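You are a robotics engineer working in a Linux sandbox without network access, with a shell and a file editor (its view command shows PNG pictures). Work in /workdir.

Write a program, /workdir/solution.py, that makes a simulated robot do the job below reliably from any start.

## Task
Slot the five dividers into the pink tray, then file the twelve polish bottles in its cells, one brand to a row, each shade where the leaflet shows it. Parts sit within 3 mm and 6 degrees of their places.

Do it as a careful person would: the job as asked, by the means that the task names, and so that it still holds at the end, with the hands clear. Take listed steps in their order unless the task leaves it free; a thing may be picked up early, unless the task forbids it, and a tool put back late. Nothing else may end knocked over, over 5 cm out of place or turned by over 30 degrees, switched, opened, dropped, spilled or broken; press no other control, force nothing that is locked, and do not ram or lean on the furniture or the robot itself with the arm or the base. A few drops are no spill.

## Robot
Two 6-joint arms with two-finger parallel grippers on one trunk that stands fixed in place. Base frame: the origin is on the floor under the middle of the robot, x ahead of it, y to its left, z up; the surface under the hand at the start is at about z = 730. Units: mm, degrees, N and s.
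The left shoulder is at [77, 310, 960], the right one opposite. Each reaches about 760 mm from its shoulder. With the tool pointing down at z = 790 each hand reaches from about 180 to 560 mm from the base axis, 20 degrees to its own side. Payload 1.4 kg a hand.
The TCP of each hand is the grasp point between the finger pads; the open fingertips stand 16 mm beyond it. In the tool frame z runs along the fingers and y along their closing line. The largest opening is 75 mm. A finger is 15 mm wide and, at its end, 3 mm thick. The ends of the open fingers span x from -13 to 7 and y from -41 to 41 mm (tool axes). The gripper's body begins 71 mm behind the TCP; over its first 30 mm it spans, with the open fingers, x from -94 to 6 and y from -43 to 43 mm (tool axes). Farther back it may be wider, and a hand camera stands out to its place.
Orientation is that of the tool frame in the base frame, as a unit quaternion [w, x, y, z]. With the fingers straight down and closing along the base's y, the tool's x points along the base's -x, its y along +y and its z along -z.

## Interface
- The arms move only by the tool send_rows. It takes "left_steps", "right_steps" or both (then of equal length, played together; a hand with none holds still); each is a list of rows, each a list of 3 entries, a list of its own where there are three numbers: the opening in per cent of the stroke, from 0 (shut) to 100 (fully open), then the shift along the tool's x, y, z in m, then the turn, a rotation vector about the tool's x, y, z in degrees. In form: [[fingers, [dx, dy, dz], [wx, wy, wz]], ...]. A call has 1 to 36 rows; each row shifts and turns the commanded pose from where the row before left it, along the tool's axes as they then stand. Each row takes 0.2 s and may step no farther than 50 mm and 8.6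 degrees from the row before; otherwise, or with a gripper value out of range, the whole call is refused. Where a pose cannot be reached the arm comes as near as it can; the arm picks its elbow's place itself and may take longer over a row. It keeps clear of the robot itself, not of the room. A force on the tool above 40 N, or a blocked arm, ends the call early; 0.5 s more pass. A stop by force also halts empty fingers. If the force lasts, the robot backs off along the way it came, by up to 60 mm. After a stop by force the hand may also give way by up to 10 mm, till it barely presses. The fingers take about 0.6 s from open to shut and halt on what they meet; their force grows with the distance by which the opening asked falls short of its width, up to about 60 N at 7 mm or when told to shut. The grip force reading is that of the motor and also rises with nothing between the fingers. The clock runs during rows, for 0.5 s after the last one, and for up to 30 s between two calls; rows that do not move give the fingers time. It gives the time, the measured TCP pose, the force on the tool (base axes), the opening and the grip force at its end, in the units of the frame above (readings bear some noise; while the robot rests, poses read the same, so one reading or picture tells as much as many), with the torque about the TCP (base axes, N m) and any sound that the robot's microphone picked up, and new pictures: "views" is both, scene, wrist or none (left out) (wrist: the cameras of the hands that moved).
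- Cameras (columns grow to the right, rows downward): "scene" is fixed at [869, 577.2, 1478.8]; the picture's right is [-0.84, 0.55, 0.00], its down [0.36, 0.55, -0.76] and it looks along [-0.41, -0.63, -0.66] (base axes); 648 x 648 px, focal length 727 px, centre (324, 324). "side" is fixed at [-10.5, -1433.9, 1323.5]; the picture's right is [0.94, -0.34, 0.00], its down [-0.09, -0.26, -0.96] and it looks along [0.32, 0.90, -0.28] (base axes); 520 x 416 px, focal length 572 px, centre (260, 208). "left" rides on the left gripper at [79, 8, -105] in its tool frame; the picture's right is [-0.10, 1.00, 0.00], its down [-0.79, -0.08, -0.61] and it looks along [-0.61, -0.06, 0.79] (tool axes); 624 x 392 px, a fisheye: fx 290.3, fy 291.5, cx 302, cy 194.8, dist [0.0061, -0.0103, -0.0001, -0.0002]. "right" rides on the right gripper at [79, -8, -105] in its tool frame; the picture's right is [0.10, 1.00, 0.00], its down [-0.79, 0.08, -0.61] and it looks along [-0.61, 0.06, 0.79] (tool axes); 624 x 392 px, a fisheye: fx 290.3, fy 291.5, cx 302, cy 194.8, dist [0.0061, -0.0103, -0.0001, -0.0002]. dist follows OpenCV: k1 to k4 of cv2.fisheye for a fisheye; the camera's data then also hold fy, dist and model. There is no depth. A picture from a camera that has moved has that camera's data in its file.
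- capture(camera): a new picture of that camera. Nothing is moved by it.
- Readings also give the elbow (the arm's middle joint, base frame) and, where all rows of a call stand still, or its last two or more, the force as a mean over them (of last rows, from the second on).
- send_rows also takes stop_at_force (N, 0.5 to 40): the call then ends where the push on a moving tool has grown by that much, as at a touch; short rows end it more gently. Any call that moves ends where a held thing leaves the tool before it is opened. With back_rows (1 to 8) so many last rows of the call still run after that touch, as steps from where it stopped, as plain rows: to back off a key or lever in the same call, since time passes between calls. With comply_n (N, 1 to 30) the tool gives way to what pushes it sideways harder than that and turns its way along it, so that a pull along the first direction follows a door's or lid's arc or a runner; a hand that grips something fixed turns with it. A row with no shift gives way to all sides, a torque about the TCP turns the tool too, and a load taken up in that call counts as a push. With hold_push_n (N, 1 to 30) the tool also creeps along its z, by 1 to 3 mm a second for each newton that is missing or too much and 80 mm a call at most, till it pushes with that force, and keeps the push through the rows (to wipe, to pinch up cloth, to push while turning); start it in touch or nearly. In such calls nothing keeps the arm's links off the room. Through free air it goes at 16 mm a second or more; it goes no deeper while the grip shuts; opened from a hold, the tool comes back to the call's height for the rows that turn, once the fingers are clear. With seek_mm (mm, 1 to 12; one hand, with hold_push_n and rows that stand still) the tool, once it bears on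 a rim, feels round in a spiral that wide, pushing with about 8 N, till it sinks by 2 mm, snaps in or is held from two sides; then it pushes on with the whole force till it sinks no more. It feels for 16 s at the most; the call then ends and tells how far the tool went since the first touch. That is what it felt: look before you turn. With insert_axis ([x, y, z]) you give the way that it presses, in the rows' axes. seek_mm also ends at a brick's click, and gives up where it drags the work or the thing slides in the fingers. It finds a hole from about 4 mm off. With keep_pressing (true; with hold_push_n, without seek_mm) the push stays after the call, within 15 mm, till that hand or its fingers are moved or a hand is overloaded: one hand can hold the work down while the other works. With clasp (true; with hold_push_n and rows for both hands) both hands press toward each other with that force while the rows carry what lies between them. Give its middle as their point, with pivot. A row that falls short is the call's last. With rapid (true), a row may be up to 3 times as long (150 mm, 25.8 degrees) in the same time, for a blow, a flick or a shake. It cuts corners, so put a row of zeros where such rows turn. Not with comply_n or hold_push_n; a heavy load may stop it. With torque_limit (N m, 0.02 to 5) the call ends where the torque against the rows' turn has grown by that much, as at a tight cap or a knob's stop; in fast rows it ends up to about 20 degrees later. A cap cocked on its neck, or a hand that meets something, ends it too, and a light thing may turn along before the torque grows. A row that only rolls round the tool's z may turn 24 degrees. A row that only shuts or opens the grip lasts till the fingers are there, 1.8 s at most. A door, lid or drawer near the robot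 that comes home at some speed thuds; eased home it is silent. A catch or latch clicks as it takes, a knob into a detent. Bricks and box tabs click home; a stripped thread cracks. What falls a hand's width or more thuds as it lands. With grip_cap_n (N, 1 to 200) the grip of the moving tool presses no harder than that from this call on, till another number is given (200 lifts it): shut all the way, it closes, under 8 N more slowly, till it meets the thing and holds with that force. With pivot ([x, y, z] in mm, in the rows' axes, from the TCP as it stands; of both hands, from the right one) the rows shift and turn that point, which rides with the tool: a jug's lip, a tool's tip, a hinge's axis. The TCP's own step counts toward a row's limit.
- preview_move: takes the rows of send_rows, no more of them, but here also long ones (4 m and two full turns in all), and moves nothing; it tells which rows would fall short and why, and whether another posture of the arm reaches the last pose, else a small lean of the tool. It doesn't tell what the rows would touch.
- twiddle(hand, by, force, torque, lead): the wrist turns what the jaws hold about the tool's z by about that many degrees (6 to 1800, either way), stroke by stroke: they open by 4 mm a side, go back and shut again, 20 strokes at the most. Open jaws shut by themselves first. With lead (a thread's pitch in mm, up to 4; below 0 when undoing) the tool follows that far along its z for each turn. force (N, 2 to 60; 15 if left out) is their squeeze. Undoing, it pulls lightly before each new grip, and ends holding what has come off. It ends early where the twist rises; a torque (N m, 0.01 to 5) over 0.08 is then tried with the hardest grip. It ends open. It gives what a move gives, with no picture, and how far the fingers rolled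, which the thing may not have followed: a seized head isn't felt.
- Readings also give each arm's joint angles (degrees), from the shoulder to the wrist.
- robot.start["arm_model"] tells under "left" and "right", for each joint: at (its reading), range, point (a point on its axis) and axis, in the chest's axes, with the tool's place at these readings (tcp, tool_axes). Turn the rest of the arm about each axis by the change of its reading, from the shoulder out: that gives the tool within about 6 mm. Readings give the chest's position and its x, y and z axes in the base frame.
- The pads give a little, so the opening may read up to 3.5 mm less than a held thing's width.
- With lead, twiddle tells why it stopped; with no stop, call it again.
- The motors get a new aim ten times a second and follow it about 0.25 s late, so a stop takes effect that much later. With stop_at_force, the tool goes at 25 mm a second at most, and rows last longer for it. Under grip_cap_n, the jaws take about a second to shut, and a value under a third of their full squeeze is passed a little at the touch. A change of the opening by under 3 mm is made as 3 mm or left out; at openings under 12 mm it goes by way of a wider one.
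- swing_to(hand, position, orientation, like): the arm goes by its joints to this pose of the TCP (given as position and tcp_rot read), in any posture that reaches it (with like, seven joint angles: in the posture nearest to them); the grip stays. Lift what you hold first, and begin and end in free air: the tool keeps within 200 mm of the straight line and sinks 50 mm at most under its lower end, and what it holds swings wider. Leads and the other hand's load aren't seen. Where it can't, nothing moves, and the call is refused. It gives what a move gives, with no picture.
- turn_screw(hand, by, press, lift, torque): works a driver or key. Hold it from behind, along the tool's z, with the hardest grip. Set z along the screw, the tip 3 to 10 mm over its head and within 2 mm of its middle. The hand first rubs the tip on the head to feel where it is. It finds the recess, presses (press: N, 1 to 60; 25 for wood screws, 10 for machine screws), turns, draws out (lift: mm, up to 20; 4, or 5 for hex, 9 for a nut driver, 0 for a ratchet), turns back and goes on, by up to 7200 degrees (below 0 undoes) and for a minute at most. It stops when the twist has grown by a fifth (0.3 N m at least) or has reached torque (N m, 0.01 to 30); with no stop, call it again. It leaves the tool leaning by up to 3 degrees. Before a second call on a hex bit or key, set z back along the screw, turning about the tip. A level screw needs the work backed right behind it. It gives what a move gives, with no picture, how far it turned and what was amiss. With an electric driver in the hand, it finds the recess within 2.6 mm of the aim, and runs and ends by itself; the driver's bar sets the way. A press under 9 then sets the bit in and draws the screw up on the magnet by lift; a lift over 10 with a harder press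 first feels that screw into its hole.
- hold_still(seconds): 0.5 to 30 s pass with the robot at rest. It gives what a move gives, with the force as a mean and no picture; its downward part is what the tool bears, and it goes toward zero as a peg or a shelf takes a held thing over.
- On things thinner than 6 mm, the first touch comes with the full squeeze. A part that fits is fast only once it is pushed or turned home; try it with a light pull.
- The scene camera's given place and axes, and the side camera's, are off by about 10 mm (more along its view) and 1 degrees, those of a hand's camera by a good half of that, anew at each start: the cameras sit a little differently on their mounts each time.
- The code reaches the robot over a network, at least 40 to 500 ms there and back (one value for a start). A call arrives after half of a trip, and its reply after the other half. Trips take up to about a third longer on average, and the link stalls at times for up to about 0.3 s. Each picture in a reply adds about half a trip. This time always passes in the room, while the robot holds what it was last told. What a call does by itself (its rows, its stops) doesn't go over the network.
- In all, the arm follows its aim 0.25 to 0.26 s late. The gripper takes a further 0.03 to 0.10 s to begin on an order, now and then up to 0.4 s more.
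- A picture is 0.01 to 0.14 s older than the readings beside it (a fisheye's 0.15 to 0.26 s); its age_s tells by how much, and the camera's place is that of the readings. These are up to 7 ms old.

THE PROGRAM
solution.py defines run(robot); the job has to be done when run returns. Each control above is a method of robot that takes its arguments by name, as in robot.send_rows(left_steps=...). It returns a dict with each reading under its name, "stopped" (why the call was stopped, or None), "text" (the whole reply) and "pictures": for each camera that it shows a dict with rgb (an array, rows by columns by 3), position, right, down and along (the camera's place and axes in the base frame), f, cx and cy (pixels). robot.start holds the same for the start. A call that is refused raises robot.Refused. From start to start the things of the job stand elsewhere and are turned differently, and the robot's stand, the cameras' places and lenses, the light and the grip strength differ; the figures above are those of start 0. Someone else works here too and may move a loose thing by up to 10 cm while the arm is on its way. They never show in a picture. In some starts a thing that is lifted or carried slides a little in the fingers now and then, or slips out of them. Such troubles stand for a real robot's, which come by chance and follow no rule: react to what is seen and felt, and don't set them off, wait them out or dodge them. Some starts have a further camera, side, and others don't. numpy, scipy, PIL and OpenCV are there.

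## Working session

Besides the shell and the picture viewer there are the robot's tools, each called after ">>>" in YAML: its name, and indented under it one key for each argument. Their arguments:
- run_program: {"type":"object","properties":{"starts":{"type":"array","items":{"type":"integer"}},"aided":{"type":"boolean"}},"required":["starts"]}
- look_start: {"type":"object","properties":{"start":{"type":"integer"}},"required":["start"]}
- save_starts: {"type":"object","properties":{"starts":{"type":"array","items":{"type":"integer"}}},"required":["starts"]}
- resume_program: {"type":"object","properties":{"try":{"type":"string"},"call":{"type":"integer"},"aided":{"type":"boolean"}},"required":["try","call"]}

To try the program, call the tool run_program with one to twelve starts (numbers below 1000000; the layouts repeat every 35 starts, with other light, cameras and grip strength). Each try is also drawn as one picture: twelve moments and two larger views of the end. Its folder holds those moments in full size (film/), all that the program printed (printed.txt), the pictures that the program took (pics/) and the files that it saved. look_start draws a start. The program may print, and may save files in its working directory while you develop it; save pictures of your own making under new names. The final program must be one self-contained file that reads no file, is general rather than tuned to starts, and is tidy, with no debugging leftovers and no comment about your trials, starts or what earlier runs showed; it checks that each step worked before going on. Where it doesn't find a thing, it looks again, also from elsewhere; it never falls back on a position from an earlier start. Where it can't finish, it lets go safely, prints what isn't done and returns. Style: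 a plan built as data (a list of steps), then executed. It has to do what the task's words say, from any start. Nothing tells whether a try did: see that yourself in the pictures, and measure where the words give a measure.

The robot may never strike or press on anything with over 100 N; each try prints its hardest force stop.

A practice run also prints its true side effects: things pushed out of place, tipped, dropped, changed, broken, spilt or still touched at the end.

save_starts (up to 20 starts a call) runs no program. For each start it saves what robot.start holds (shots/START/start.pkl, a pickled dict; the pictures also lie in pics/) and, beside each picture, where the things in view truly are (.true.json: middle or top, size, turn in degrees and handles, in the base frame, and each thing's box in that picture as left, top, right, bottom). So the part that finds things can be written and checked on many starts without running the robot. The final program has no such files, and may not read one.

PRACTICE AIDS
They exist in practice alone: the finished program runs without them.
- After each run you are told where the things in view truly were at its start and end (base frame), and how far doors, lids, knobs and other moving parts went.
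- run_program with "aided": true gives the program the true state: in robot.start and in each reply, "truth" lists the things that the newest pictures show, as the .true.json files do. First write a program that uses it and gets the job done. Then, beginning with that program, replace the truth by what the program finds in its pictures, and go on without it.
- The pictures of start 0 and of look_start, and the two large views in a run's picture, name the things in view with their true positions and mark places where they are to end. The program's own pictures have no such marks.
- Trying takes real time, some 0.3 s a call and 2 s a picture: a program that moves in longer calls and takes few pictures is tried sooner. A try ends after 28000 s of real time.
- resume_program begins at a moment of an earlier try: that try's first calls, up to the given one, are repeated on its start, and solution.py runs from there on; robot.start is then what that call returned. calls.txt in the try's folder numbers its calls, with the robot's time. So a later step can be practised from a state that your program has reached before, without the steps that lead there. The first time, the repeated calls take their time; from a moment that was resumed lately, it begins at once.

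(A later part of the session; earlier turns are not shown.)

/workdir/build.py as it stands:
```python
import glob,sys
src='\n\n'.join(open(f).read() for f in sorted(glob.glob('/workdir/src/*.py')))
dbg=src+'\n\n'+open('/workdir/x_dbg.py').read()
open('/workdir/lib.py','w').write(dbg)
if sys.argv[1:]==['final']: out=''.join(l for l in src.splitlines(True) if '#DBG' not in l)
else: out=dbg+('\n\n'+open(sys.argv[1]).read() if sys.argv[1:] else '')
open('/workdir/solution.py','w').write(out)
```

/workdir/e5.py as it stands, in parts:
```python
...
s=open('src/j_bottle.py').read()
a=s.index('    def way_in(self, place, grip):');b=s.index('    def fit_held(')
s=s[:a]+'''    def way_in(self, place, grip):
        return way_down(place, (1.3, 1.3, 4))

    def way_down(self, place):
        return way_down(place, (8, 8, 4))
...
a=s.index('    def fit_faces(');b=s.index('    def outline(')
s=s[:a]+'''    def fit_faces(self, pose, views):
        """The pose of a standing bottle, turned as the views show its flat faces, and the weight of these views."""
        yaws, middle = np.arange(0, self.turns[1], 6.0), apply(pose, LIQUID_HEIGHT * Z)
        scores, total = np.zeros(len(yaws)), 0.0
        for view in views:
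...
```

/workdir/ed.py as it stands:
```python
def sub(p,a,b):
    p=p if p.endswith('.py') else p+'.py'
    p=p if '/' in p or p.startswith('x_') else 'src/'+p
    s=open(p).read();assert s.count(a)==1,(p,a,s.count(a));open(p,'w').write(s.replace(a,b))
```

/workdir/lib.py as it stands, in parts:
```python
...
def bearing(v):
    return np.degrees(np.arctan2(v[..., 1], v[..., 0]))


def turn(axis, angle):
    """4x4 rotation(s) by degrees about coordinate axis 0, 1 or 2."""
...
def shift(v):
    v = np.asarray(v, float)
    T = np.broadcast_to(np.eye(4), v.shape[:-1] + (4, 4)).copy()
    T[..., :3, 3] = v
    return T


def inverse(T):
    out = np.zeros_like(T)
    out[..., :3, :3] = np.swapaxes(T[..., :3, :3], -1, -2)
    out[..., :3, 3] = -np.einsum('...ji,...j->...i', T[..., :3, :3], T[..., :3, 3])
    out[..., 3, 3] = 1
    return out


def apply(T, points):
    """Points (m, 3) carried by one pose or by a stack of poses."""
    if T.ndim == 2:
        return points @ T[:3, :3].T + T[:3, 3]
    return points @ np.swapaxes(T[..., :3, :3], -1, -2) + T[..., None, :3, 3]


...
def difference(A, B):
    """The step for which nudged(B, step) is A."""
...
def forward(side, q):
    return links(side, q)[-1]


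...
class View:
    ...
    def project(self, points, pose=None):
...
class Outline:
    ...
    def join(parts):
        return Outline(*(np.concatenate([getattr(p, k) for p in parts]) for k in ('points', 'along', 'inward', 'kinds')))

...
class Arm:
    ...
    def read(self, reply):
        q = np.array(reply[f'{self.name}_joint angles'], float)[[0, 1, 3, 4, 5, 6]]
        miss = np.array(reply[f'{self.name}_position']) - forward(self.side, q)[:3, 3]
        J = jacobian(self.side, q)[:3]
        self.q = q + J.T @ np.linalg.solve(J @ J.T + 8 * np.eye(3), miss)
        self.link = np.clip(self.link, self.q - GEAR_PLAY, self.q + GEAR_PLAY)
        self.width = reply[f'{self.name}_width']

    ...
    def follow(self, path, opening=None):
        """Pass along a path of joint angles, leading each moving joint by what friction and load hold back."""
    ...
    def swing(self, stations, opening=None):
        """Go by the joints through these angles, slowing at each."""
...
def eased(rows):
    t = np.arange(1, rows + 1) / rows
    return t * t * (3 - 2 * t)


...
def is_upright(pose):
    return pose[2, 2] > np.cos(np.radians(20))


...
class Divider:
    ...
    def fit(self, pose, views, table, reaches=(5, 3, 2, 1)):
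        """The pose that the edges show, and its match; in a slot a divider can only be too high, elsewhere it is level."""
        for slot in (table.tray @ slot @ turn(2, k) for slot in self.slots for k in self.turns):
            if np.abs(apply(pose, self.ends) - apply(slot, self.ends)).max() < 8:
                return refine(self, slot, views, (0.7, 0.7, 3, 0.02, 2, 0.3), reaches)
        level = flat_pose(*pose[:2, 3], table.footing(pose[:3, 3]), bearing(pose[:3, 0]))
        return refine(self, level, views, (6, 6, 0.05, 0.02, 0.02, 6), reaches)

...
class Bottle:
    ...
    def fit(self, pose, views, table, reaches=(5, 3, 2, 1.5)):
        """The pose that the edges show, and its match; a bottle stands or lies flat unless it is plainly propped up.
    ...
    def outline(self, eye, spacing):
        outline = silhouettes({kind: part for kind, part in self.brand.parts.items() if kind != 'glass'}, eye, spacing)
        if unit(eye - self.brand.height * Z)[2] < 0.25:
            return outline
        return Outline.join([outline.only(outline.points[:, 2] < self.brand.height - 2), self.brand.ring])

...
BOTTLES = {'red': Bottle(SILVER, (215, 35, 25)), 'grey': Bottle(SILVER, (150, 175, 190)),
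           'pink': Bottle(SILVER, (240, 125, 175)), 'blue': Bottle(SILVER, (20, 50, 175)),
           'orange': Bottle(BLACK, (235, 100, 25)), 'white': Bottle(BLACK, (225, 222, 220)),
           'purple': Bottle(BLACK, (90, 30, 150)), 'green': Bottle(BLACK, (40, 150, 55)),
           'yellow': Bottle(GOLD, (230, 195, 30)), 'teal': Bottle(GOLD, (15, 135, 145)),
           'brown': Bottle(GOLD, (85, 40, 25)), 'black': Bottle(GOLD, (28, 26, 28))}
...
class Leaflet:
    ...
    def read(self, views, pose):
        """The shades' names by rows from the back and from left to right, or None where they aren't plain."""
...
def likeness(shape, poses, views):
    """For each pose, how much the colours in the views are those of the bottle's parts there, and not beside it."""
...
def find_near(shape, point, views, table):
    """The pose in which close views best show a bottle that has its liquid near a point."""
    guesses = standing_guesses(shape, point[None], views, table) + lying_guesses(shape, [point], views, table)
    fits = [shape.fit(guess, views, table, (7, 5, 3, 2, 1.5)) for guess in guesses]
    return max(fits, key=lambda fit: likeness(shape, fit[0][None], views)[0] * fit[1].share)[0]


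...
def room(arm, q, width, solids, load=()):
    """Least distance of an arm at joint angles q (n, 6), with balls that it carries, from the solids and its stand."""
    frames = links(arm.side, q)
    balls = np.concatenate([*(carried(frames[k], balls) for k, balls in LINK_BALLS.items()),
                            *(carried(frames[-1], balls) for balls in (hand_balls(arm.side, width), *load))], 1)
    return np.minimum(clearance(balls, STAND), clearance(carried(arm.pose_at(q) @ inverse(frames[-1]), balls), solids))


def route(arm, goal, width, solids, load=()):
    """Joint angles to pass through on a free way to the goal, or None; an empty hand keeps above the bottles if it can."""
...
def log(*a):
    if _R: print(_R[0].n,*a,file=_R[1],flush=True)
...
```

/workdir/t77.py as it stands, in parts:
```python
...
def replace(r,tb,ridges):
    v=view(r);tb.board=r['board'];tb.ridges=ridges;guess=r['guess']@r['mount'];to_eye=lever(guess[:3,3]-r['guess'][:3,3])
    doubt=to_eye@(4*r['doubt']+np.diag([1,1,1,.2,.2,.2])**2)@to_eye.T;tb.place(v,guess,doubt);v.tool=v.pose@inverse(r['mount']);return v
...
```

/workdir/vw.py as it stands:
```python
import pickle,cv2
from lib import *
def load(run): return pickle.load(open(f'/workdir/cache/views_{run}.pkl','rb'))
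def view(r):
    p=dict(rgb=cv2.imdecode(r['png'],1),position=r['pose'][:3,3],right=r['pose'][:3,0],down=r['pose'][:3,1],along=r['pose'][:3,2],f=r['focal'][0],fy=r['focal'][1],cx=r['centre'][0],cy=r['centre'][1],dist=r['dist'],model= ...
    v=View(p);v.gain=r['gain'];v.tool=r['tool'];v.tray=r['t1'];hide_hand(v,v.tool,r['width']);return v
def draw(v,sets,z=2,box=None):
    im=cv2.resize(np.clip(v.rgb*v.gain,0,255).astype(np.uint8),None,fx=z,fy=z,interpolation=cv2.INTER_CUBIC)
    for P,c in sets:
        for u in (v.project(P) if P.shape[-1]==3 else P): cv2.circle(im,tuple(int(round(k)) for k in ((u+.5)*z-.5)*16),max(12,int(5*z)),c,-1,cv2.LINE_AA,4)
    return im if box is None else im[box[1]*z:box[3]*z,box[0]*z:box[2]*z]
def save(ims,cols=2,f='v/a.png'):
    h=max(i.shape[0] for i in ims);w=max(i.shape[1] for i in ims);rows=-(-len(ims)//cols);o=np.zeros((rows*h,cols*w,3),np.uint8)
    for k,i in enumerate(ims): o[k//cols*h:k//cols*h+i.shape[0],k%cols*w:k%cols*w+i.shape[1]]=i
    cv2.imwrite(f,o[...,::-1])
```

```bash
cd /workdir && export OMP_NUM_THREADS=1 OPENBLAS_NUM_THREADS=1 && cat > e9.py <<'EOF'
from ed import sub
M='m_space'
sub(M,'''    """Joint angles to pass through on a free way to the goal, or None; an empty hand keeps above the bottles if it can."""
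    ends = np.array([arm.link, goal])
    end_points, end_room = forward(arm.side, ends)[:, :3, 3], room(arm, ends, width, solids, load)
    free = {}

    def is_free(a, b, wanted):
        key = (a.tobytes(), b.tobytes(), wanted)
''','''    """Joint angles at which to set the fingers and to pass through on a free way to the goal, and the goal, or None.

    An empty hand keeps above the bottles if it can."""
    ends, free = np.array([arm.link, goal]), {}
    end_points, end_room = forward(arm.side, ends)[:, :3, 3], room(arm, ends, np.array([arm.opening, width]), solids, load)

    def is_free(a, b, width, wanted):
        key = (a.tobytes(), b.tobytes(), width, wanted)
''')
sub(M,'''        if is_free(start, a, wanted) and is_free(b, end, wanted) and is_free(a, b, wanted):
            return [q for before, q in zip(ways[k], ways[k][1:]) if np.any(q != before)]
''','''        if is_free(start, a, arm.opening, wanted) and is_free(b, end, width, wanted) and is_free(a, b, width, wanted):
            return a, b, end
''')
sub('o_worker','''route(arm, q, max(opening, 0), solids, load)''','''route(arm, q, opening, solids, load)''')
sub('o_worker','''        arm.swing(stations, opening)
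''','''        if opening != arm.opening:
            arm.swing(stations[:1])
        arm.swing(stations, opening)
''')
sub('e_arm','''        for q in stations:
            step = difference(forward(self.side, q), forward(self.side, path[-1]))
            rows = max(np.linalg.norm(step[:3]) / 45, np.linalg.norm(step[3:]) / 8, np.abs(q - path[-1]).max() / 12)
            path += list(path[-1] + eased(int(1.5 * rows) + 3)[:, None] * (q - path[-1]))
        self.follow(path, opening)
''','''        for q in stations:
            step = difference(forward(self.side, q), forward(self.side, path[-1]))
            rows = max(np.linalg.norm(step[:3]) / 45, np.linalg.norm(step[3:]) / 8, np.abs(q - path[-1]).max() / 12)
            if rows > 0.001:
                path += list(path[-1] + eased(int(1.5 * rows) + 3)[:, None] * (q - path[-1]))
        if len(path) > 1:
            self.follow(path, opening)
''')
sub('o_worker','''            arm.swing(stations[:1])
        arm.swing(stations, opening)
''','''            arm.swing([stations.pop(0)])
        arm.swing(stations, opening)
''')
sub(M,'''            return a, b, end
''','''            return [a, b, end]
''')
EOF
python3 e9.py && python3 build.py && sed -n 54,82p src/d_hand.py; ./lg 027_start29 100 215 | cut -c1-170;  ./lg 027_start0 130 215 | grep -v look | cut -c1-170; grep found runs/027_start29/log.txt | grep -E 'grey|yellow'; grep found runs/027_start0/log.txt | grep -E 'pink'
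```

```text
def finger_balls():
    """Balls (x, y, z, radius) that fill a finger, from its pad outward."""
    balls = []
    for z in (14, 8, 1, -7, -16, -26, -37, -48):
        radius = max(2.0, np.interp(-z, -FINGER_OUTER[:, 2], FINGER_OUTER[:, 1]) / 2)
        front, back = 6.5 - radius, np.interp(-z, [-16, 30, 55], [-6, -50, -94]) + 1.4 * radius
        balls += [[x, radius, z, radius] for x in np.linspace(front, back, int((front - back) / max(8, 2 * radius)) + 2)]
    return np.array(balls + [[x, 12, -62, 13] for x in (-5, -25)])


FINGER_BALLS = finger_balls()
BODY_BALLS = np.array([[x, y, -70, 16] for x in np.linspace(-80, -6, 5) for y in (-29, -10, 10, 29)]
                      + [[-44, 0, z, 31] for z in (-100, -130)]
                      + [[x, 0, -118, 11] for x in (0, 20, 40, 60)], float)
LINK_BALLS = {2: np.array([[x, 0, 60, 38] for x in np.linspace(45, 245, 5)]),
              4: np.array([[x, 0, 0, 35] for x in (0, 32, 64)], float)}


def carried(T, balls):
    """Balls (..., m, 4) moved by a stack of poses."""
    centres = apply(T, balls[..., :3])
    return np.concatenate([centres, np.broadcast_to(balls[..., 3:], centres.shape[:-1] + (1,))], -1)


def hand_balls(side, width):
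    """Balls that fill the hand, in the tool frame, for one opening or for each of several."""
    shut = np.vstack([FINGER_BALLS, FINGER_BALLS * [1, -1, 1, 1], BODY_BALLS, [[85, -9 * side, -113, 20]]])
    finger = np.repeat([1, -1, 0], [len(FINGER_BALLS), len(FINGER_BALLS), len(BODY_BALLS) + 1])
    return shut + np.multiply.outer(width, np.outer(finger, [0, 0.5, 0, 0]))
101 look left b0.45 t0.83 trim [0.1 0 0 0 0 0.1] tray [60.5 2.7 0.5]
101 held [0 0 0 0 0 0] 0.59 17 w 1.6
101 down 1 [0 0 -0.2 0 0 -0.3] felt [0.5 0.3 -0.3]
102 down 2 [-0.9 -0.1 1.2 -0.9 0.1 0.8] felt [-0.9 0 1]
103 down 3 [0.3 -0.1 0.1 0.3 -0.4 -0.1] felt [0.3 -0.3 0]
106 look left b0.47 t0.84 trim [0 -0.5 -0.1 0 0 0] tray [59.8 2.5 0.2]
106 recognise short divider 3 [0.1 -0.4 -0.3 -0.2 0.3 0.3] 0.84 53
106 DONE is_seated short divider 3 [0.3 0.2]
108 look left b0.80 t0.80 trim [0.4 -1.1 0.1 0 0.1 0] tray [59.8 3.9 0.1]
110 look left b0.73 t0.91 trim [-0.6 1.1 -0.2 0 -0.2 0] tray [59.4 6.3 0.2]
113 look right b0.71 t0.86 trim [0 0.6 0 -0.1 0 -0.1] tray [59 5 0.2]
115 look right b0.66 t0.52 trim [0.7 0.5 0.2 -0.1 0.1 0.1] tray [59.1 5.2 0.2]
115 recognise long divider 1 [-0.5 0 0.4 -0.6 0 0] 0.95 299
115 recognise long divider 2 [0.1 -0.4 0.2 0 0 -0.1] 0.95 306
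115 recognise short divider 1 [0 0.2 0.1 0 -0.1 0.1] 0.95 212
115 recognise short divider 2 [0.1 0.1 -0.4 0 -0.2 0.1] 0.95 206
115 recognise short divider 3 [-0.1 0 0.2 0 -0.1 0.1] 0.95 212
115 CHECK [] [True, True, True, True] [0.3 0.4 0.3 0.2 0.2]
115 DONE is_standing blue [271.8 0.2]
115 DONE is_standing pink [210.3 0.2]
118 look right b0.67 t0.85 trim [0.1 -0.2 -0.1 0 0 0] tray [59.3 3.2 0.2]
120 look right b0.15 t0.34 trim [1.7 -0.3 -1 0.1 0.5 0.1] tray [59.7 3.6 0.2]
122 look right b0.35 t0.76 trim [-1 -1.7 1.7 -0.3 -0.5 0] tray [56.8 5 0.2]
122 recognise grey [4.4 0.8 1.5 -4.6 17.5 -0.1] 0.16 269
122 recognise grey [2.4 -2.2 1.5 -4.8 17.4 1.3] 0.22 268
122 MISHAP the grey is not where it was
147 recognise blue [0.8 -0.6 0 0 0 0] 0.73 405
147 recognise pink [0.3 0.6 0 0 0 0] 0.60 456
147 recognise red [0.2 -0.1 0 0 0 0] 0.63 533
147 recognise green [0.2 -0.4 0 0 0 0] 0.78 378
147 recognise purple [0.2 -0.6 0 0 0 0] 0.91 420
147 recognise white [0.1 -0.2 0 0 0 0] 0.49 185
147 recognise orange [0.7 -1.1 0 0 0 0] 0.74 405
147 recognise black [-4.5 2.2 5.4 -0.5 0.2 0] 0.73 387
147 recognise brown [0.1 -0.3 0 0 0 0] 0.59 351
147 recognise teal [0.3 -0.3 0 0 0 0] 0.70 215
147 recognise yellow [-0.2 -0.9 0 0 0 0] 0.60 262
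149 look left b0.41 t0.40 trim [0 -2 -0.2 0.2 0.1 0] tray [58.8 3.3 0.4]
151 look left b0.22 t0.62 trim [-0.3 -1.6 -1.1 -0.2 0.1 0] tray [58.8 3.3 0.4]
153 look left b0.61 t0.81 trim [-0.4 1 0.4 0 -0.2 0] tray [59.2 6.4 0.2]
153 recognise grey [-0.8 1.4 0 0 0 -1] 0.15 313
153 recognise grey [-1 1.3 0 0 0 -0.5] 0.14 312
153 MISHAP the grey is not where it was
179 recognise blue [-0.2 0.2 0 0 0 0] 0.74 407
179 recognise pink [0.1 -0.1 0 0 0 0] 0.59 463
179 recognise red [0 -0.1 0 0 0 0] 0.64 535
179 recognise green [0.1 0 0 0 0 0] 0.79 380
179 recognise purple [-0.1 0.2 0 0 0 0] 0.91 421
179 recognise white [-0.1 0.2 0 0 0 0] 0.48 185
179 recognise orange [-0.1 0.4 0 0 0 0] 0.72 390
179 recognise black [-0.4 1.2 0.6 0.5 -0.2 0] 0.76 388
179 recognise brown [0.1 0 0 0 0 0] 0.59 352
179 recognise teal [-0.2 0 0 0 0 0] 0.64 192
179 recognise yellow [-0.1 0.5 0 0 0 -0.5] 0.62 261
182 look right b0.48 t0.79 trim [0.8 -0.1 -1.1 0.2 0.2 0.1] tray [58.9 5.1 0]
184 look right b0.56 t0.91 trim [0.4 0.4 -0.7 0.2 0.1 0.1] tray [58.5 4.4 0.3]
186 look right b0.51 t0.89 trim [0.4 0.3 -0.7 0.2 0.1 0.1] tray [58.5 4 0.4]
186 recognise grey [-3.4 -5.6 0 0 0 0.5] 0.05 224
186 recognise grey [-3.7 -4.1 0 0 0 0.1] 0.07 226
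186 MISHAP the grey is not where it was
211 recognise blue [0.1 -0.3 0 0 0 0] 0.75 408
211 recognise pink [0.1 0 0 0 0 0] 0.62 463
211 recognise red [0.1 -0.1 0 0 0 0] 0.62 535
211 recognise green [0.1 0 0 0 0 0] 0.78 386
211 recognise purple [0 -0.1 0 0 0 0] 0.91 415
211 recognise white [0 -0.2 0 0 0 0] 0.49 185
211 recognise orange [0 -0.5 0 0 0 0] 0.74 384
211 recognise black [0.2 -0.3 0 0 0 0] 0.76 389
211 recognise brown [0 0.1 0 0 0 0] 0.60 352
211 recognise teal [0 0 0 0 0 0] 0.65 187
211 recognise yellow [-0.2 0.3 0 0 0 -0.2] 0.59 264
213 look left b0.39 t0.32 trim [-0.1 -2 -0.1 0.3 0.1 0.1] tray [58.8 2.6 0.5]
215 look left b0.59 t0.00 trim [-1.1 0.2 0.9 0.1 -0.3 0.1] tray [58.8 2.6 0.5]
130 down 3 [-0.2 -0.1 0 -0.2 -0.3 -0.3] felt [-0.2 -0.2 -0.1]
133 recognise short divider 3 [1.8 1.9 -0.3 0.1 0 -0.1] 0.84 53
133 DONE is_seated short divider 3 [0.5 0.2]
142 recognise long divider 1 [0.1 0.1 -0.1 -0.1 0 0] 0.97 308
142 recognise long divider 2 [-0.2 -0.2 0.7 0.4 0.1 -0.3] 0.97 312
142 recognise short divider 1 [0.3 0.3 0.2 0 -0.3 0.1] 0.95 212
142 recognise short divider 2 [0.4 0.3 0 0 -0.1 0] 0.95 209
142 recognise short divider 3 [0 -0.1 0.3 0 0 0.1] 0.95 209
142 CHECK [] [True, True, True, True] [0.4 0.1 0.5 0.5 0.2]
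142 DONE is_standing grey [112.9 9.8]
148 recognise pink [-2.1 1.1 0 0 0 -3.3] 0.06 315
148 recognise pink [-1.3 2.3 0 0 0 -1.2] 0.06 315
148 MISHAP the pink is not where it was
173 recognise grey [0.2 -0.8 0 0 0 0] 0.40 453
173 recognise red [-0.6 -0.7 0 0 0 0] 0.71 485
173 recognise blue [0 -1.1 0 0 0 0] 0.45 259
173 recognise white [-4.5 2.5 0.5 1.9 4.7 0.1] 0.41 166
173 recognise purple [0.4 0.2 0 0 0 0] 0.77 194
173 recognise orange [-0.4 -1.4 0 0 0 0] 0.57 289
173 recognise green [0.1 0.1 0 0 0 0] 0.67 239
173 recognise teal [0.3 -0.2 0 0 0 0] 0.72 169
173 recognise brown [0.2 -0.1 0 0 0 0] 0.81 392
173 recognise yellow [0.2 -0.2 0 0 0 0] 0.56 350
173 recognise black [0.7 -0.2 0 0 0 0] 0.78 128
180 recognise pink [0.4 1 0 0 0 1.6] 0.10 321
180 recognise pink [-0.3 2 0 0 0 -0.5] 0.18 318
180 MISHAP the pink is not where it was
205 recognise grey [-0.7 -0.4 0 0 0 0] 0.45 473
205 recognise red [0.2 0.3 0 0 0 0] 0.69 465
205 recognise blue [-1.1 -2.6 0 0 0 0] 0.61 401
205 recognise white [-1.3 0 0 0 0 0] 0.44 159
205 recognise purple [-0.8 0 0 0 0 0] 0.81 277
205 recognise orange [-0.3 -0.7 0 0 0 0] 0.67 284
205 recognise green [-0.2 -0.2 0 0 0 0] 0.72 248
205 recognise teal [-0.1 0 0 0 0 0] 0.69 170
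205 recognise brown [0 0.1 0 0 0 0] 0.78 391
205 recognise yellow [0.2 0 0 0 0 0] 0.58 284
205 recognise black [-0.3 0.2 0 0 0 0] 0.75 131
211 recognise pink [-0.3 -0.1 0 0 0 0] 0.49 341
211 faces pink -22.8 weight 5.9 3
211 DONE is_standing pink [257 32.6]
211 DONE is_standing red [253.2 9.8]
211 DONE is_standing blue [266.8 9.8]
211 DONE is_standing white [302.5 0]
211 DONE is_standing purple [289.5 0]
211 DONE is_standing orange [106.7 0]
211 DONE is_standing green [207.8 0]
211 DONE is_standing teal [224.9 9.8]
211 DONE is_standing brown [213.1 9.8]
211 DONE is_standing yellow [324.2 9.8]
211 DONE is_standing black [296.4 9.8]
27 found grey (array([651. ,  68. , 755.7]), array([0.9, 0.3, 0.3]))
27 found yellow (array([654.2, -83.4, 743. ]), array([ 0.9,  0.5, -0. ]))
147 found grey (array([668.9,  76.5, 744.8]), array([ 0.7,  0.7, -0. ]))
179 found grey (array([631.8, -36.1, 744.8]), array([ 0.8, -0.5, -0. ]))
211 found grey (array([659.7,  60.9, 744.8]), array([ 1. , -0.2, -0. ]))
27 found pink (array([526.6, 450.9, 744.8]), array([ 0.2,  1. , -0. ]))
173 found pink (array([490.3, 368.3, 744.8]), array([ 0.4,  0.9, -0. ]))
205 found pink (array([ 588.8, -268.2,  776. ]), array([-0., -0.,  1.]))
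```

```bash
cd /workdir && export OMP_NUM_THREADS=1 OPENBLAS_NUM_THREADS=1 && python3 - <<'EOF'
from ed import sub
sub('e_arm','''        if len(path) > 1:
            self.follow(path, opening)
''','''        self.follow(path, opening)
''')
sub('o_worker','if opening != arm.opening:','if opening != arm.opening and np.any(stations[0] != arm.link):')
EOF
python3 build.py; cat t73.py; cat t87.py; cat rp.py; (python3 t73.py 027_start0 & python3 t73.py 027_start29; wait) 2>&1 | tail -5
```

```text
"""views of a run with pose, saved for offline work: cache/views_RUN.pkl"""
import sys,pickle,rp,numpy as np,cv2
run=sys.argv[1];L=rp.own(run);R=[];W=[]
ini=L.Worker.__init__;pbh=L.Table.place_by_hand
def init(s,r): ini(s,r);W.append(s)
def place(tb,view,arm,q):
    w=W[0];t0=tb.tray;tool=arm.pose_at(q);doubt=arm.errors.doubt(q);v=pbh(tb,view,arm,q)
    f=sys._getframe(1);by=[]
    while f and len(by)<6: by.append(f.f_code.co_name);f=f.f_back
    R.append(dict(n=arm.robot.n,arm=arm.name,q=q,guess=tool,doubt=doubt,mount=arm.mount,width=arm.width,png=cv2.imencode('.png',v.rgb)[1],focal=v.focal,centre=v.centre,dist=v.dist,gain=v.gain,pose=v.pose,tool=v.tool,t0=t0,t1=tb.tray,board=tb.board,by=by,
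        held=w.held and w.held.name,hold=w.hold,things={t.name:t.pose for t in w.scene.things} if w.scene else {},truth=getattr(arm.robot,'last',{}).get('truth')))
    return v
L.Worker.__init__=init;L.Table.place_by_hand=place;L.tripped=lambda *a:None;L.print=lambda *a:None
rp.replay(run,9999,L,True)
pickle.dump(R,open(f'cache/views_{run}.pkl','wb'));print(run,len(R))
import sys
from vw import *
run,name=sys.argv[1:3];ns=[int(a) for a in sys.argv[3:]]
R=load(run);ims=[];last=None
for r in R:
    if r['things'].get(name) is not None: last=r['things'][name]
    if r['n'] in ns:
        v=view(r);b=BOTTLES[name]
        p=v.tool@r['hold'] if r['held']==name else last
        c=v.project(apply(p,b.middle)).astype(int);h=60
        x0,y0=np.clip(c[0]-h,0,624-2*h),np.clip(c[1]-h,0,392-2*h)
        o=b.outline(apply(inverse(p),v.eye),2)
        pts,px,nr,e=b.match_edges(v,p,4)
        ims+=[draw(v,[],3,(x0,y0,x0+2*h,y0+2*h)),draw(v,[(apply(p,o.points),(0,255,0)),(px,(0,0,255))],3,(x0,y0,x0+2*h,y0+2*h))]
save(ims,4)
"""replay a recorded run through the current lib; returns the worker at call n"""
import os;os.environ.setdefault('OMP_NUM_THREADS','1');os.environ.setdefault('OPENBLAS_NUM_THREADS','1')
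import sys,numpy as np
from rec import calls
class End(BaseException): pass
class Fake:
    class Refused(Exception): pass
    def __init__(s,path,stop):
        s.it=calls(path);s.start=next(s.it)[2];s.n=0;s.stop=stop;s.last=s.start
    def __getattr__(s,name):
        def call(**kw):
            if s.n>=s.stop: raise End(name,kw)
            try: nm,k,r=next(s.it)
            except StopIteration: raise End(name,kw)
            if nm!=name: print('DIVERGED at',s.n+1,nm,name);raise End(name,kw)
            s.n+=1;s.last=r;s.kw=k
            return r
        return call
def replay(run,stop,L=None,quiet=False):
    if L is None: import lib as L
    f=Fake(f'/workdir/runs/{run}/calls.pkl',stop);keep=[]
    init=L.Worker.__init__
    def grab(s,r): init(s,r);keep.append(s)
    L.Worker.__init__=grab;L.debug=lambda r:r;L.finish=lambda w:None
    L.log=(lambda *a:None) if quiet else (lambda *a:print(f.n,*a))
    frames=[]
    try: L.run(f)
    except End:
        tb=sys.exc_info()[2]
        while tb: frames.append(tb.tb_frame);tb=tb.tb_next
    L.Worker.__init__=init
    w=keep[0];w.frames={fr.f_code.co_name:dict(fr.f_locals) for fr in frames}
    return w
def own(run):
    """the library as that run had it"""
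    import importlib.util as u
    s=u.spec_from_file_location('own',f'/workdir/runs/{run}/solution.py');m=u.module_from_spec(s);sys.modules['own']=m;s.loader.exec_module(m);return m
027_start0 192
027_start29 253
```

```bash
cd /workdir && export OMP_NUM_THREADS=1 OPENBLAS_NUM_THREADS=1 && python3 t87.py 027_start29 grey 118 120 122 149 151 153 213 215; ./lg 027_start29 212 300 | grep -v look | cut -c1-170
```

```text
217 recognise grey [-3.9 1.3 -0.1 -0.8 -4.5 0.6] 0.31 296
217 MOVE grey left 16.9 grip [-7.8 0 2.5] [0.9 0 0.5] to [438 33 751.5] [0 -1 0]
219 recognise grey [7.2 -2.6 0.1 0.8 4.5 0] 0.18 77
225 recognise grey [-1.5 -1.6 0.2 -0.1 -0.3 1.7] 0.35 297
228 take grey miss [-0.2 0.1 -0.5 0 0 -0.1] q [23 69.7 50.6 25.8 97.2 11]
229 width 30.4/33.0
232 held [0.1 0 -0.1 0 -0.2 0] 0.56 68 w 30.4
232 over [0.7 2.6 0 0.7 2.6 0]
234 held [0 0 0 0 0 0] 0.00 0 w 30.4
234 down 1 [-0.5 0 0.6 -0.5 0.1 0.6] felt [-0.4 0.2 0.1]
237 recognise grey [-1.9 -4.1 -1 1.1 0.1 0] 0.45 83
243 recognise grey [3.1 3.8 0 0 0 -0.8] 0.38 313
243 MOVE grey right 2.1 grip [-5.9 0 67.3] [0.7 0 -0.8] to [360 -127 736] [0 0 1]
246 recognise grey [-1.5 4.9 0 0 0 0] 0.50 91
246 MOVE grey right 2.1 grip [-5.9 0 67.3] [0.7 0 -0.8] to [360 -127 736] [0 0 1]
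248 recognise grey [0 0 0 0 0 0] 0.45 94
249 take grey miss [0.2 1 -0.8 -0.1 0.1 -0.2] q [25.5 46.2 103 2.7 45.7 -52.8]
250 width 17.3/18.0
253 held [-0.3 0.2 -0.1 0 0 0] 0.12 40 w 17.3
253 over [-2.8 -3.7 -4 -2.6 -3.5 -4]
255 held [0 0 0 0 0 0] 0.00 0 w 17.3
255 down 1 [-0.1 -0.9 1.5 -0.1 -0.9 1.5] felt [-0.3 0.1 0.5]
258 recognise grey [0.1 -2 -2 0 -0.1 0] 0.62 70
258 DONE is_standing grey [334.2 60.3]
258 DONE is_standing red [225.8 0.2]
258 DONE is_standing green [293.6 0]
258 DONE is_standing purple [224.6 0]
258 DONE is_standing white [304.4 0]
258 DONE is_standing orange [59.2 0]
258 DONE is_standing black [153.9 0.2]
258 DONE is_standing brown [243.3 0.2]
258 DONE is_standing teal [205.9 0.2]
264 recognise yellow [-0.6 -1.3 0 0 0 2.8] 0.34 213
264 MOVE yellow right 18.2 grip [-9.2 0 17.4] [0.7 0 0.8] to [438 -43 749] [0 1 0]
266 recognise yellow [-0.7 -0.1 0 0 0 0] 0.39 54
267 take yellow miss [4.1 0.6 0.1 0 0.5 0.3] q [18.3 64.1 71.5 -3.5 79.7 -8.5]
269 take yellow miss [0.4 0.4 -0.3 0 -0.2 0] q [18.2 63.9 71.6 -4.1 79.5 -8.7]
270 width 25.0/26.0
273 held [-0.6 -0.1 -0.2 0 0 0] 0.47 39 w 24.8
273 over [1.1 0 0 1.1 0 0]
275 held [0 0 0 0 0 0] 0.00 0 w 24.8
275 down 1 [0.9 0.2 -0.4 1 0.2 -0.4] felt [0.7 0.5 -0.4]
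278 recognise yellow [0.2 -0.6 0.4 0.1 0.1 0] 0.46 55
284 recognise yellow [-0.4 2.8 0 0 0 -0.3] 0.58 258
284 MOVE yellow left 3.1 grip [-6.9 0 65.8] [0.8 0 -0.6] to [386 203 736] [0 0 1]
287 recognise yellow [-1.9 -2.7 0 0 0 0] 0.41 71
288 take yellow miss [-0.1 1 0.1 0.1 -0.1 0] q [26.4 45.9 97.9 14 53 -58.4]
289 width 16.6/17.0
292 held [0.8 0.1 0.3 0 0.1 0] 0.58 38 w 16.6
292 over [1 -1.3 -0.8 0.9 -1.2 -0.8]
294 held [0 0 0 0 0 0] 0.00 0 w 16.6
294 down 1 [0.3 1.1 1.3 0.3 1.1 1.3] felt [0 0.7 1.7]
297 recognise yellow [0.2 -0.3 -1.8 0 0 0] 0.72 58
297 DONE is_standing yellow [71.3 30]
```

View /workdir/v/a.png

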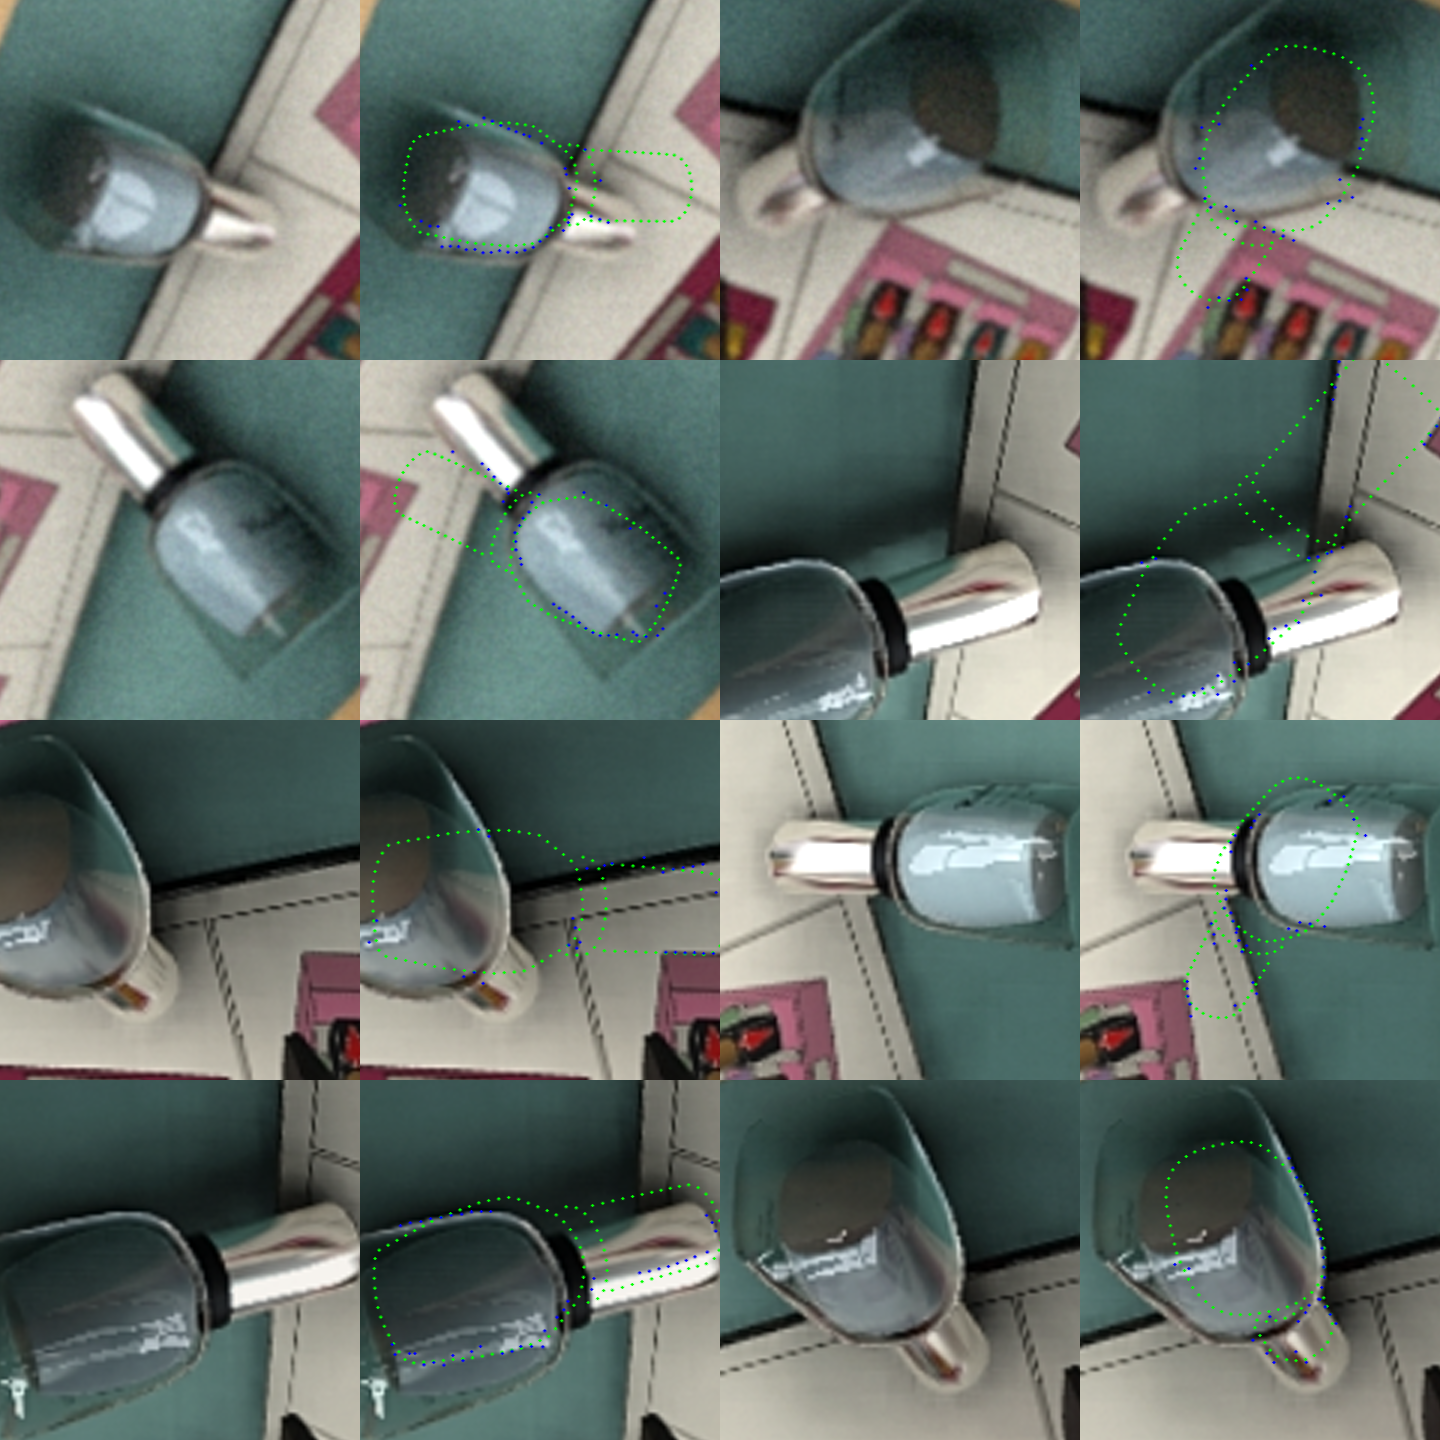

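```bash
cd /workdir && export OMP_NUM_THREADS=1 OPENBLAS_NUM_THREADS=1 && cat > t102.py <<'EOF'
"""examine groups: plain fit against local search"""
import sys,re,glob,time
from vw import *
np.set_printoptions(precision=0,suppress=True,linewidth=220)
class TB(Table):
    def __init__(s,r): s.board,s.tray=r['board'],r['t1']
ims=[]
for run in sys.argv[1:]:
    R={r['n']:r for r in load(run)};seen=set()
    for l in open(f'runs/{run}/log.txt'):
        w=l.split()
        if len(w)>2 and w[1]=='recognise' and w[2] in BOTTLES and int(w[0]) in R and w[0] not in seen:
            n=int(w[0]);r=R[n];p=r['things'][w[2]];b=BOTTLES[w[2]];seen.add(w[0])
            if 'examine' not in r['by'] or p is None or is_upright(p): continue
            V=[view(R[k]) for k in sorted(k for k in R if k<=n)[-3:]];tb=TB(r)
            a=b.fit(p,V,tb)
            if a[1].share>.36: continue
            t0=time.time();g=b.fit(find_near(b,apply(p,24*Z),V,tb),V,tb)
            def e(f): return '%s %.0f/%.0f %.2f L%.2f'%(apply(f[0],b.middle),bearing(f[0][:3,2]),np.degrees(np.arccos(f[0][2,2])),f[1].share,likeness(b,f[0][None],V)[0])
            print(run[9:],n,w[2],'| fit',e(a),'| near',e(g),'%.0fs'%(time.time()-t0))
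            v=V[2];q=g[0];c=v.project(apply(q,b.middle)).astype(int);h=80;x0,y0=np.clip(c[0]-h,0,624-2*h),np.clip(c[1]-h,0,392-2*h)
            ims.append(draw(v,[(apply(q,b.outline(apply(inverse(q),v.eye),2).points),(0,255,0))],2,(x0,y0,x0+2*h,y0+2*h)))
save(ims,4)
EOF
python3 t102.py 027_start29 027_start0 026_start12
```

```text
29 122 grey | fit [657.  69. 745.] 15/91 0.16 L0.37 | near [661.  69. 745.] -5/91 0.25 L0.42 0s
29 153 grey | fit [669.  77. 745.] 46/91 0.15 L0.37 | near [657.  64. 745.] 20/91 0.18 L0.41 0s
29 186 grey | fit [630. -35. 745.] -35/91 0.09 L0.23 | near [623. -40. 745.] -4/91 0.10 L0.29 0s
29 217 grey | fit [656.  63. 748.] -10/86 0.31 L0.37 | near [655.  58. 745.] -23/91 0.22 L0.36 0s
29 225 grey | fit [655.  62. 748.] -8/86 0.35 L0.39 | near [655.  66. 745.] 22/91 0.21 L0.40 0s
29 264 yellow | fit [652. -84. 743.] 32/90 0.32 L0.44 | near [652. -83. 743.] 34/90 0.29 L0.43 0s
0 148 pink | fit [527. 451. 745.] 75/91 0.06 L0.34 | near [553. 469. 745.] 29/91 0.15 L0.40 0s
0 180 pink | fit [490. 370. 745.] 71/91 0.10 L0.51 | near [489. 371. 745.] 73/91 0.13 L0.52 0s
12 156 pink | fit [ 716. -222.  745.] -6/91 0.27 L0.51 | near [ 716. -222.  745.] -5/91 0.28 L0.52 0s
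12 163 red | fit [ 712. -133.  745.] 17/91 0.19 L0.47 | near [ 706. -133.  749.] 10/84 0.26 L0.50 0s
12 195 red | fit [ 709. -131.  745.] 22/95 0.30 L0.55 | near [ 709. -130.  745.] 24/91 0.21 L0.54 0s
12 203 red | fit [ 710. -129.  745.] 20/91 0.19 L0.49 | near [ 709. -131.  746.] 22/95 0.31 L0.53 0s
12 211 red | fit [ 715. -128.  745.] 26/91 0.20 L0.46 | near [ 706. -129.  748.] 35/86 0.27 L0.59 0s
12 275 red | fit [ 711. -132.  745.] 16/91 0.21 L0.51 | near [ 709. -130.  745.] 24/91 0.21 L0.54 0s
12 307 red | fit [ 710. -130.  746.] 22/95 0.31 L0.53 | near [ 706. -137.  749.] -22/86 0.22 L0.49 0s
12 349 brown | fit [ 696. -260.  743.] -1/90 0.26 L0.36 | near [ 694. -261.  743.] 8/90 0.16 L0.37 0s
```

View /workdir/v/a.png

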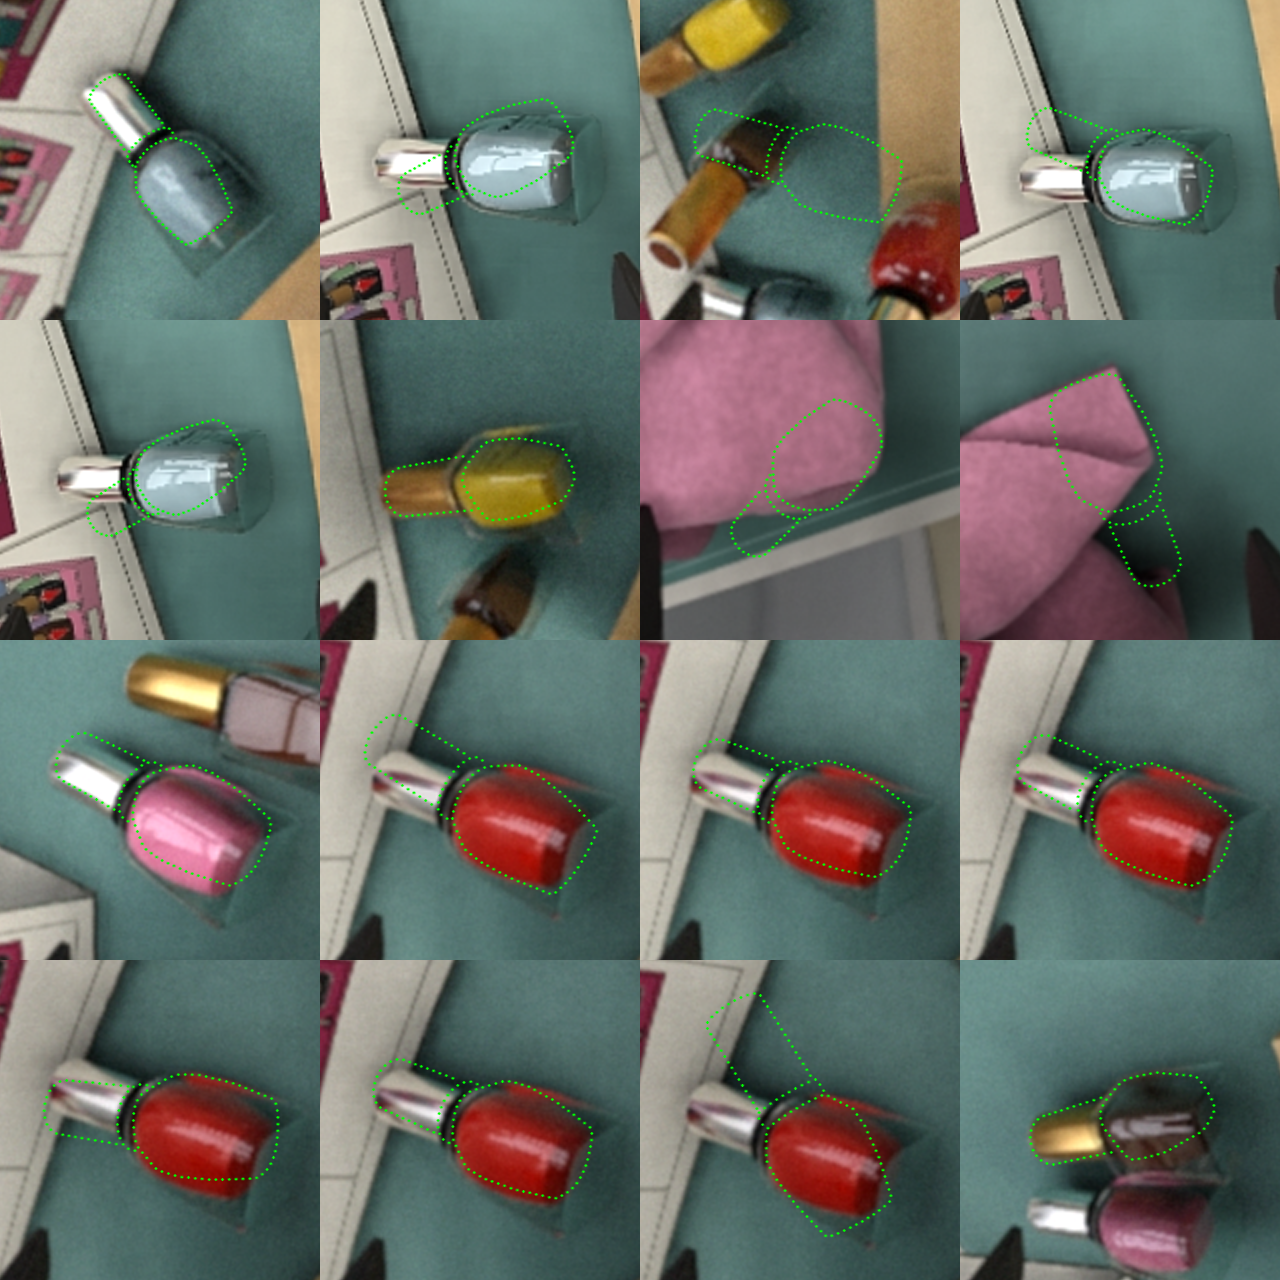

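```bash
cd /workdir && export OMP_NUM_THREADS=1 OPENBLAS_NUM_THREADS=1 && python3 - <<'EOF'
s=open('t102.py').read()
s=s.replace("ims=[]\n","""ims=[]
def near(b,p,V,tb):
    pt=apply(p,24*Z);G=[]
    for az in range(0,360,15):
        g=shift(pt)@turn(2,az)@turn(1,85)@shift(-24*Z);G.append(b.fit(g,V,tb,(7,5,3,2,1.5)))
    G.sort(key=lambda f:-f[1].share*likeness(b,f[0][None],V)[0])
    print('    ',' '.join('%.0f:%.2f'%(bearing(f[0][:3,2]),f[1].share) for f in G[:6]))
    return G[0][0]
""",1).replace("find_near(b,apply(p,24*Z),V,tb)","near(b,p,V,tb)")
open('t103.py','w').write(s)
EOF
python3 t103.py 027_start29 027_start0 026_start12
```

```text
     -10:0.30 13:0.29 5:0.26 -25:0.23 149:0.20 -44:0.18
29 122 grey | fit [657.  69. 745.] 15/91 0.16 L0.37 | near [656.  61. 750.] -7/88 0.37 L0.44 1s
     -25:0.21 45:0.16 27:0.12 -5:0.12 10:0.11 51:0.12
29 153 grey | fit [669.  77. 745.] 46/91 0.15 L0.37 | near [665.  55. 745.] -23/91 0.22 L0.30 1s
     -19:0.13 4:0.16 -23:0.13 131:0.18 156:0.17 -44:0.10
29 186 grey | fit [630. -35. 745.] -35/91 0.09 L0.23 | near [629. -34. 745.] -19/91 0.13 L0.22 1s
     -10:0.31 -28:0.23 -3:0.24 26:0.18 16:0.15 48:0.16
29 217 grey | fit [656.  63. 748.] -10/86 0.31 L0.37 | near [655.  63. 748.] -8/84 0.31 L0.38 1s
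     -5:0.38 -9:0.36 -25:0.25 17:0.19 29:0.14 -44:0.14
29 225 grey | fit [655.  62. 748.] -8/86 0.35 L0.39 | near [654.  62. 748.] -7/85 0.35 L0.41 1s
     32:0.33 35:0.30 17:0.26 61:0.16 -155:0.20 -30:0.18
29 264 yellow | fit [652. -84. 743.] 32/90 0.32 L0.44 | near [652. -84. 743.] 32/90 0.34 L0.45 1s
     -88:0.14 -88:0.14 58:0.09 -99:0.07 47:0.08 -116:0.08
0 148 pink | fit [527. 451. 745.] 75/91 0.06 L0.34 | near [520. 416. 745.] -87/91 0.13 L0.34 1s
     72:0.12 62:0.11 -93:0.13 -5:0.11 -25:0.11 -26:0.11
0 180 pink | fit [490. 370. 745.] 71/91 0.10 L0.51 | near [489. 370. 745.] 73/91 0.14 L0.51 1s
     -2:0.27 -8:0.25 15:0.22 25:0.20 -172:0.23 -32:0.18
12 156 pink | fit [ 716. -222.  745.] -6/91 0.27 L0.51 | near [ 716. -222.  745.] -2/91 0.27 L0.51 1s
     30:0.20 18:0.18 41:0.16 4:0.17 55:0.15 65:0.15
12 163 red | fit [ 712. -133.  745.] 17/91 0.19 L0.47 | near [ 707. -128.  745.] 30/91 0.20 L0.48 1s
     41:0.26 17:0.22 30:0.18 3:0.17 56:0.16 67:0.16
12 195 red | fit [ 709. -131.  745.] 22/95 0.30 L0.55 | near [ 705. -128.  749.] 40/83 0.31 L0.56 1s
     15:0.26 29:0.20 1:0.16 -14:0.16 43:0.13 -24:0.15
12 203 red | fit [ 710. -129.  745.] 20/91 0.19 L0.49 | near [ 705. -132.  750.] 15/80 0.28 L0.51 1s
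     6:0.24 -13:0.22 21:0.18 29:0.17 -37:0.14 42:0.14
12 211 red | fit [ 715. -128.  745.] 26/91 0.20 L0.46 | near [ 707. -133.  749.] 7/81 0.26 L0.52 1s
     5:0.24 16:0.21 41:0.20 27:0.18 52:0.16 -12:0.14
12 275 red | fit [ 711. -132.  745.] 16/91 0.21 L0.51 | near [ 708. -134.  749.] 5/81 0.26 L0.52 1s
     26:0.35 42:0.27 18:0.20 3:0.18 55:0.16 66:0.16
12 307 red | fit [ 710. -130.  746.] 22/95 0.31 L0.53 | near [ 708. -128.  745.] 27/91 0.19 L0.51 1s
     2:0.23 10:0.18 -16:0.18 -22:0.16 -34:0.15 23:0.12
12 349 brown | fit [ 696. -260.  743.] -1/90 0.26 L0.36 | near [ 696. -259.  743.] 4/90 0.22 L0.37 1s
```

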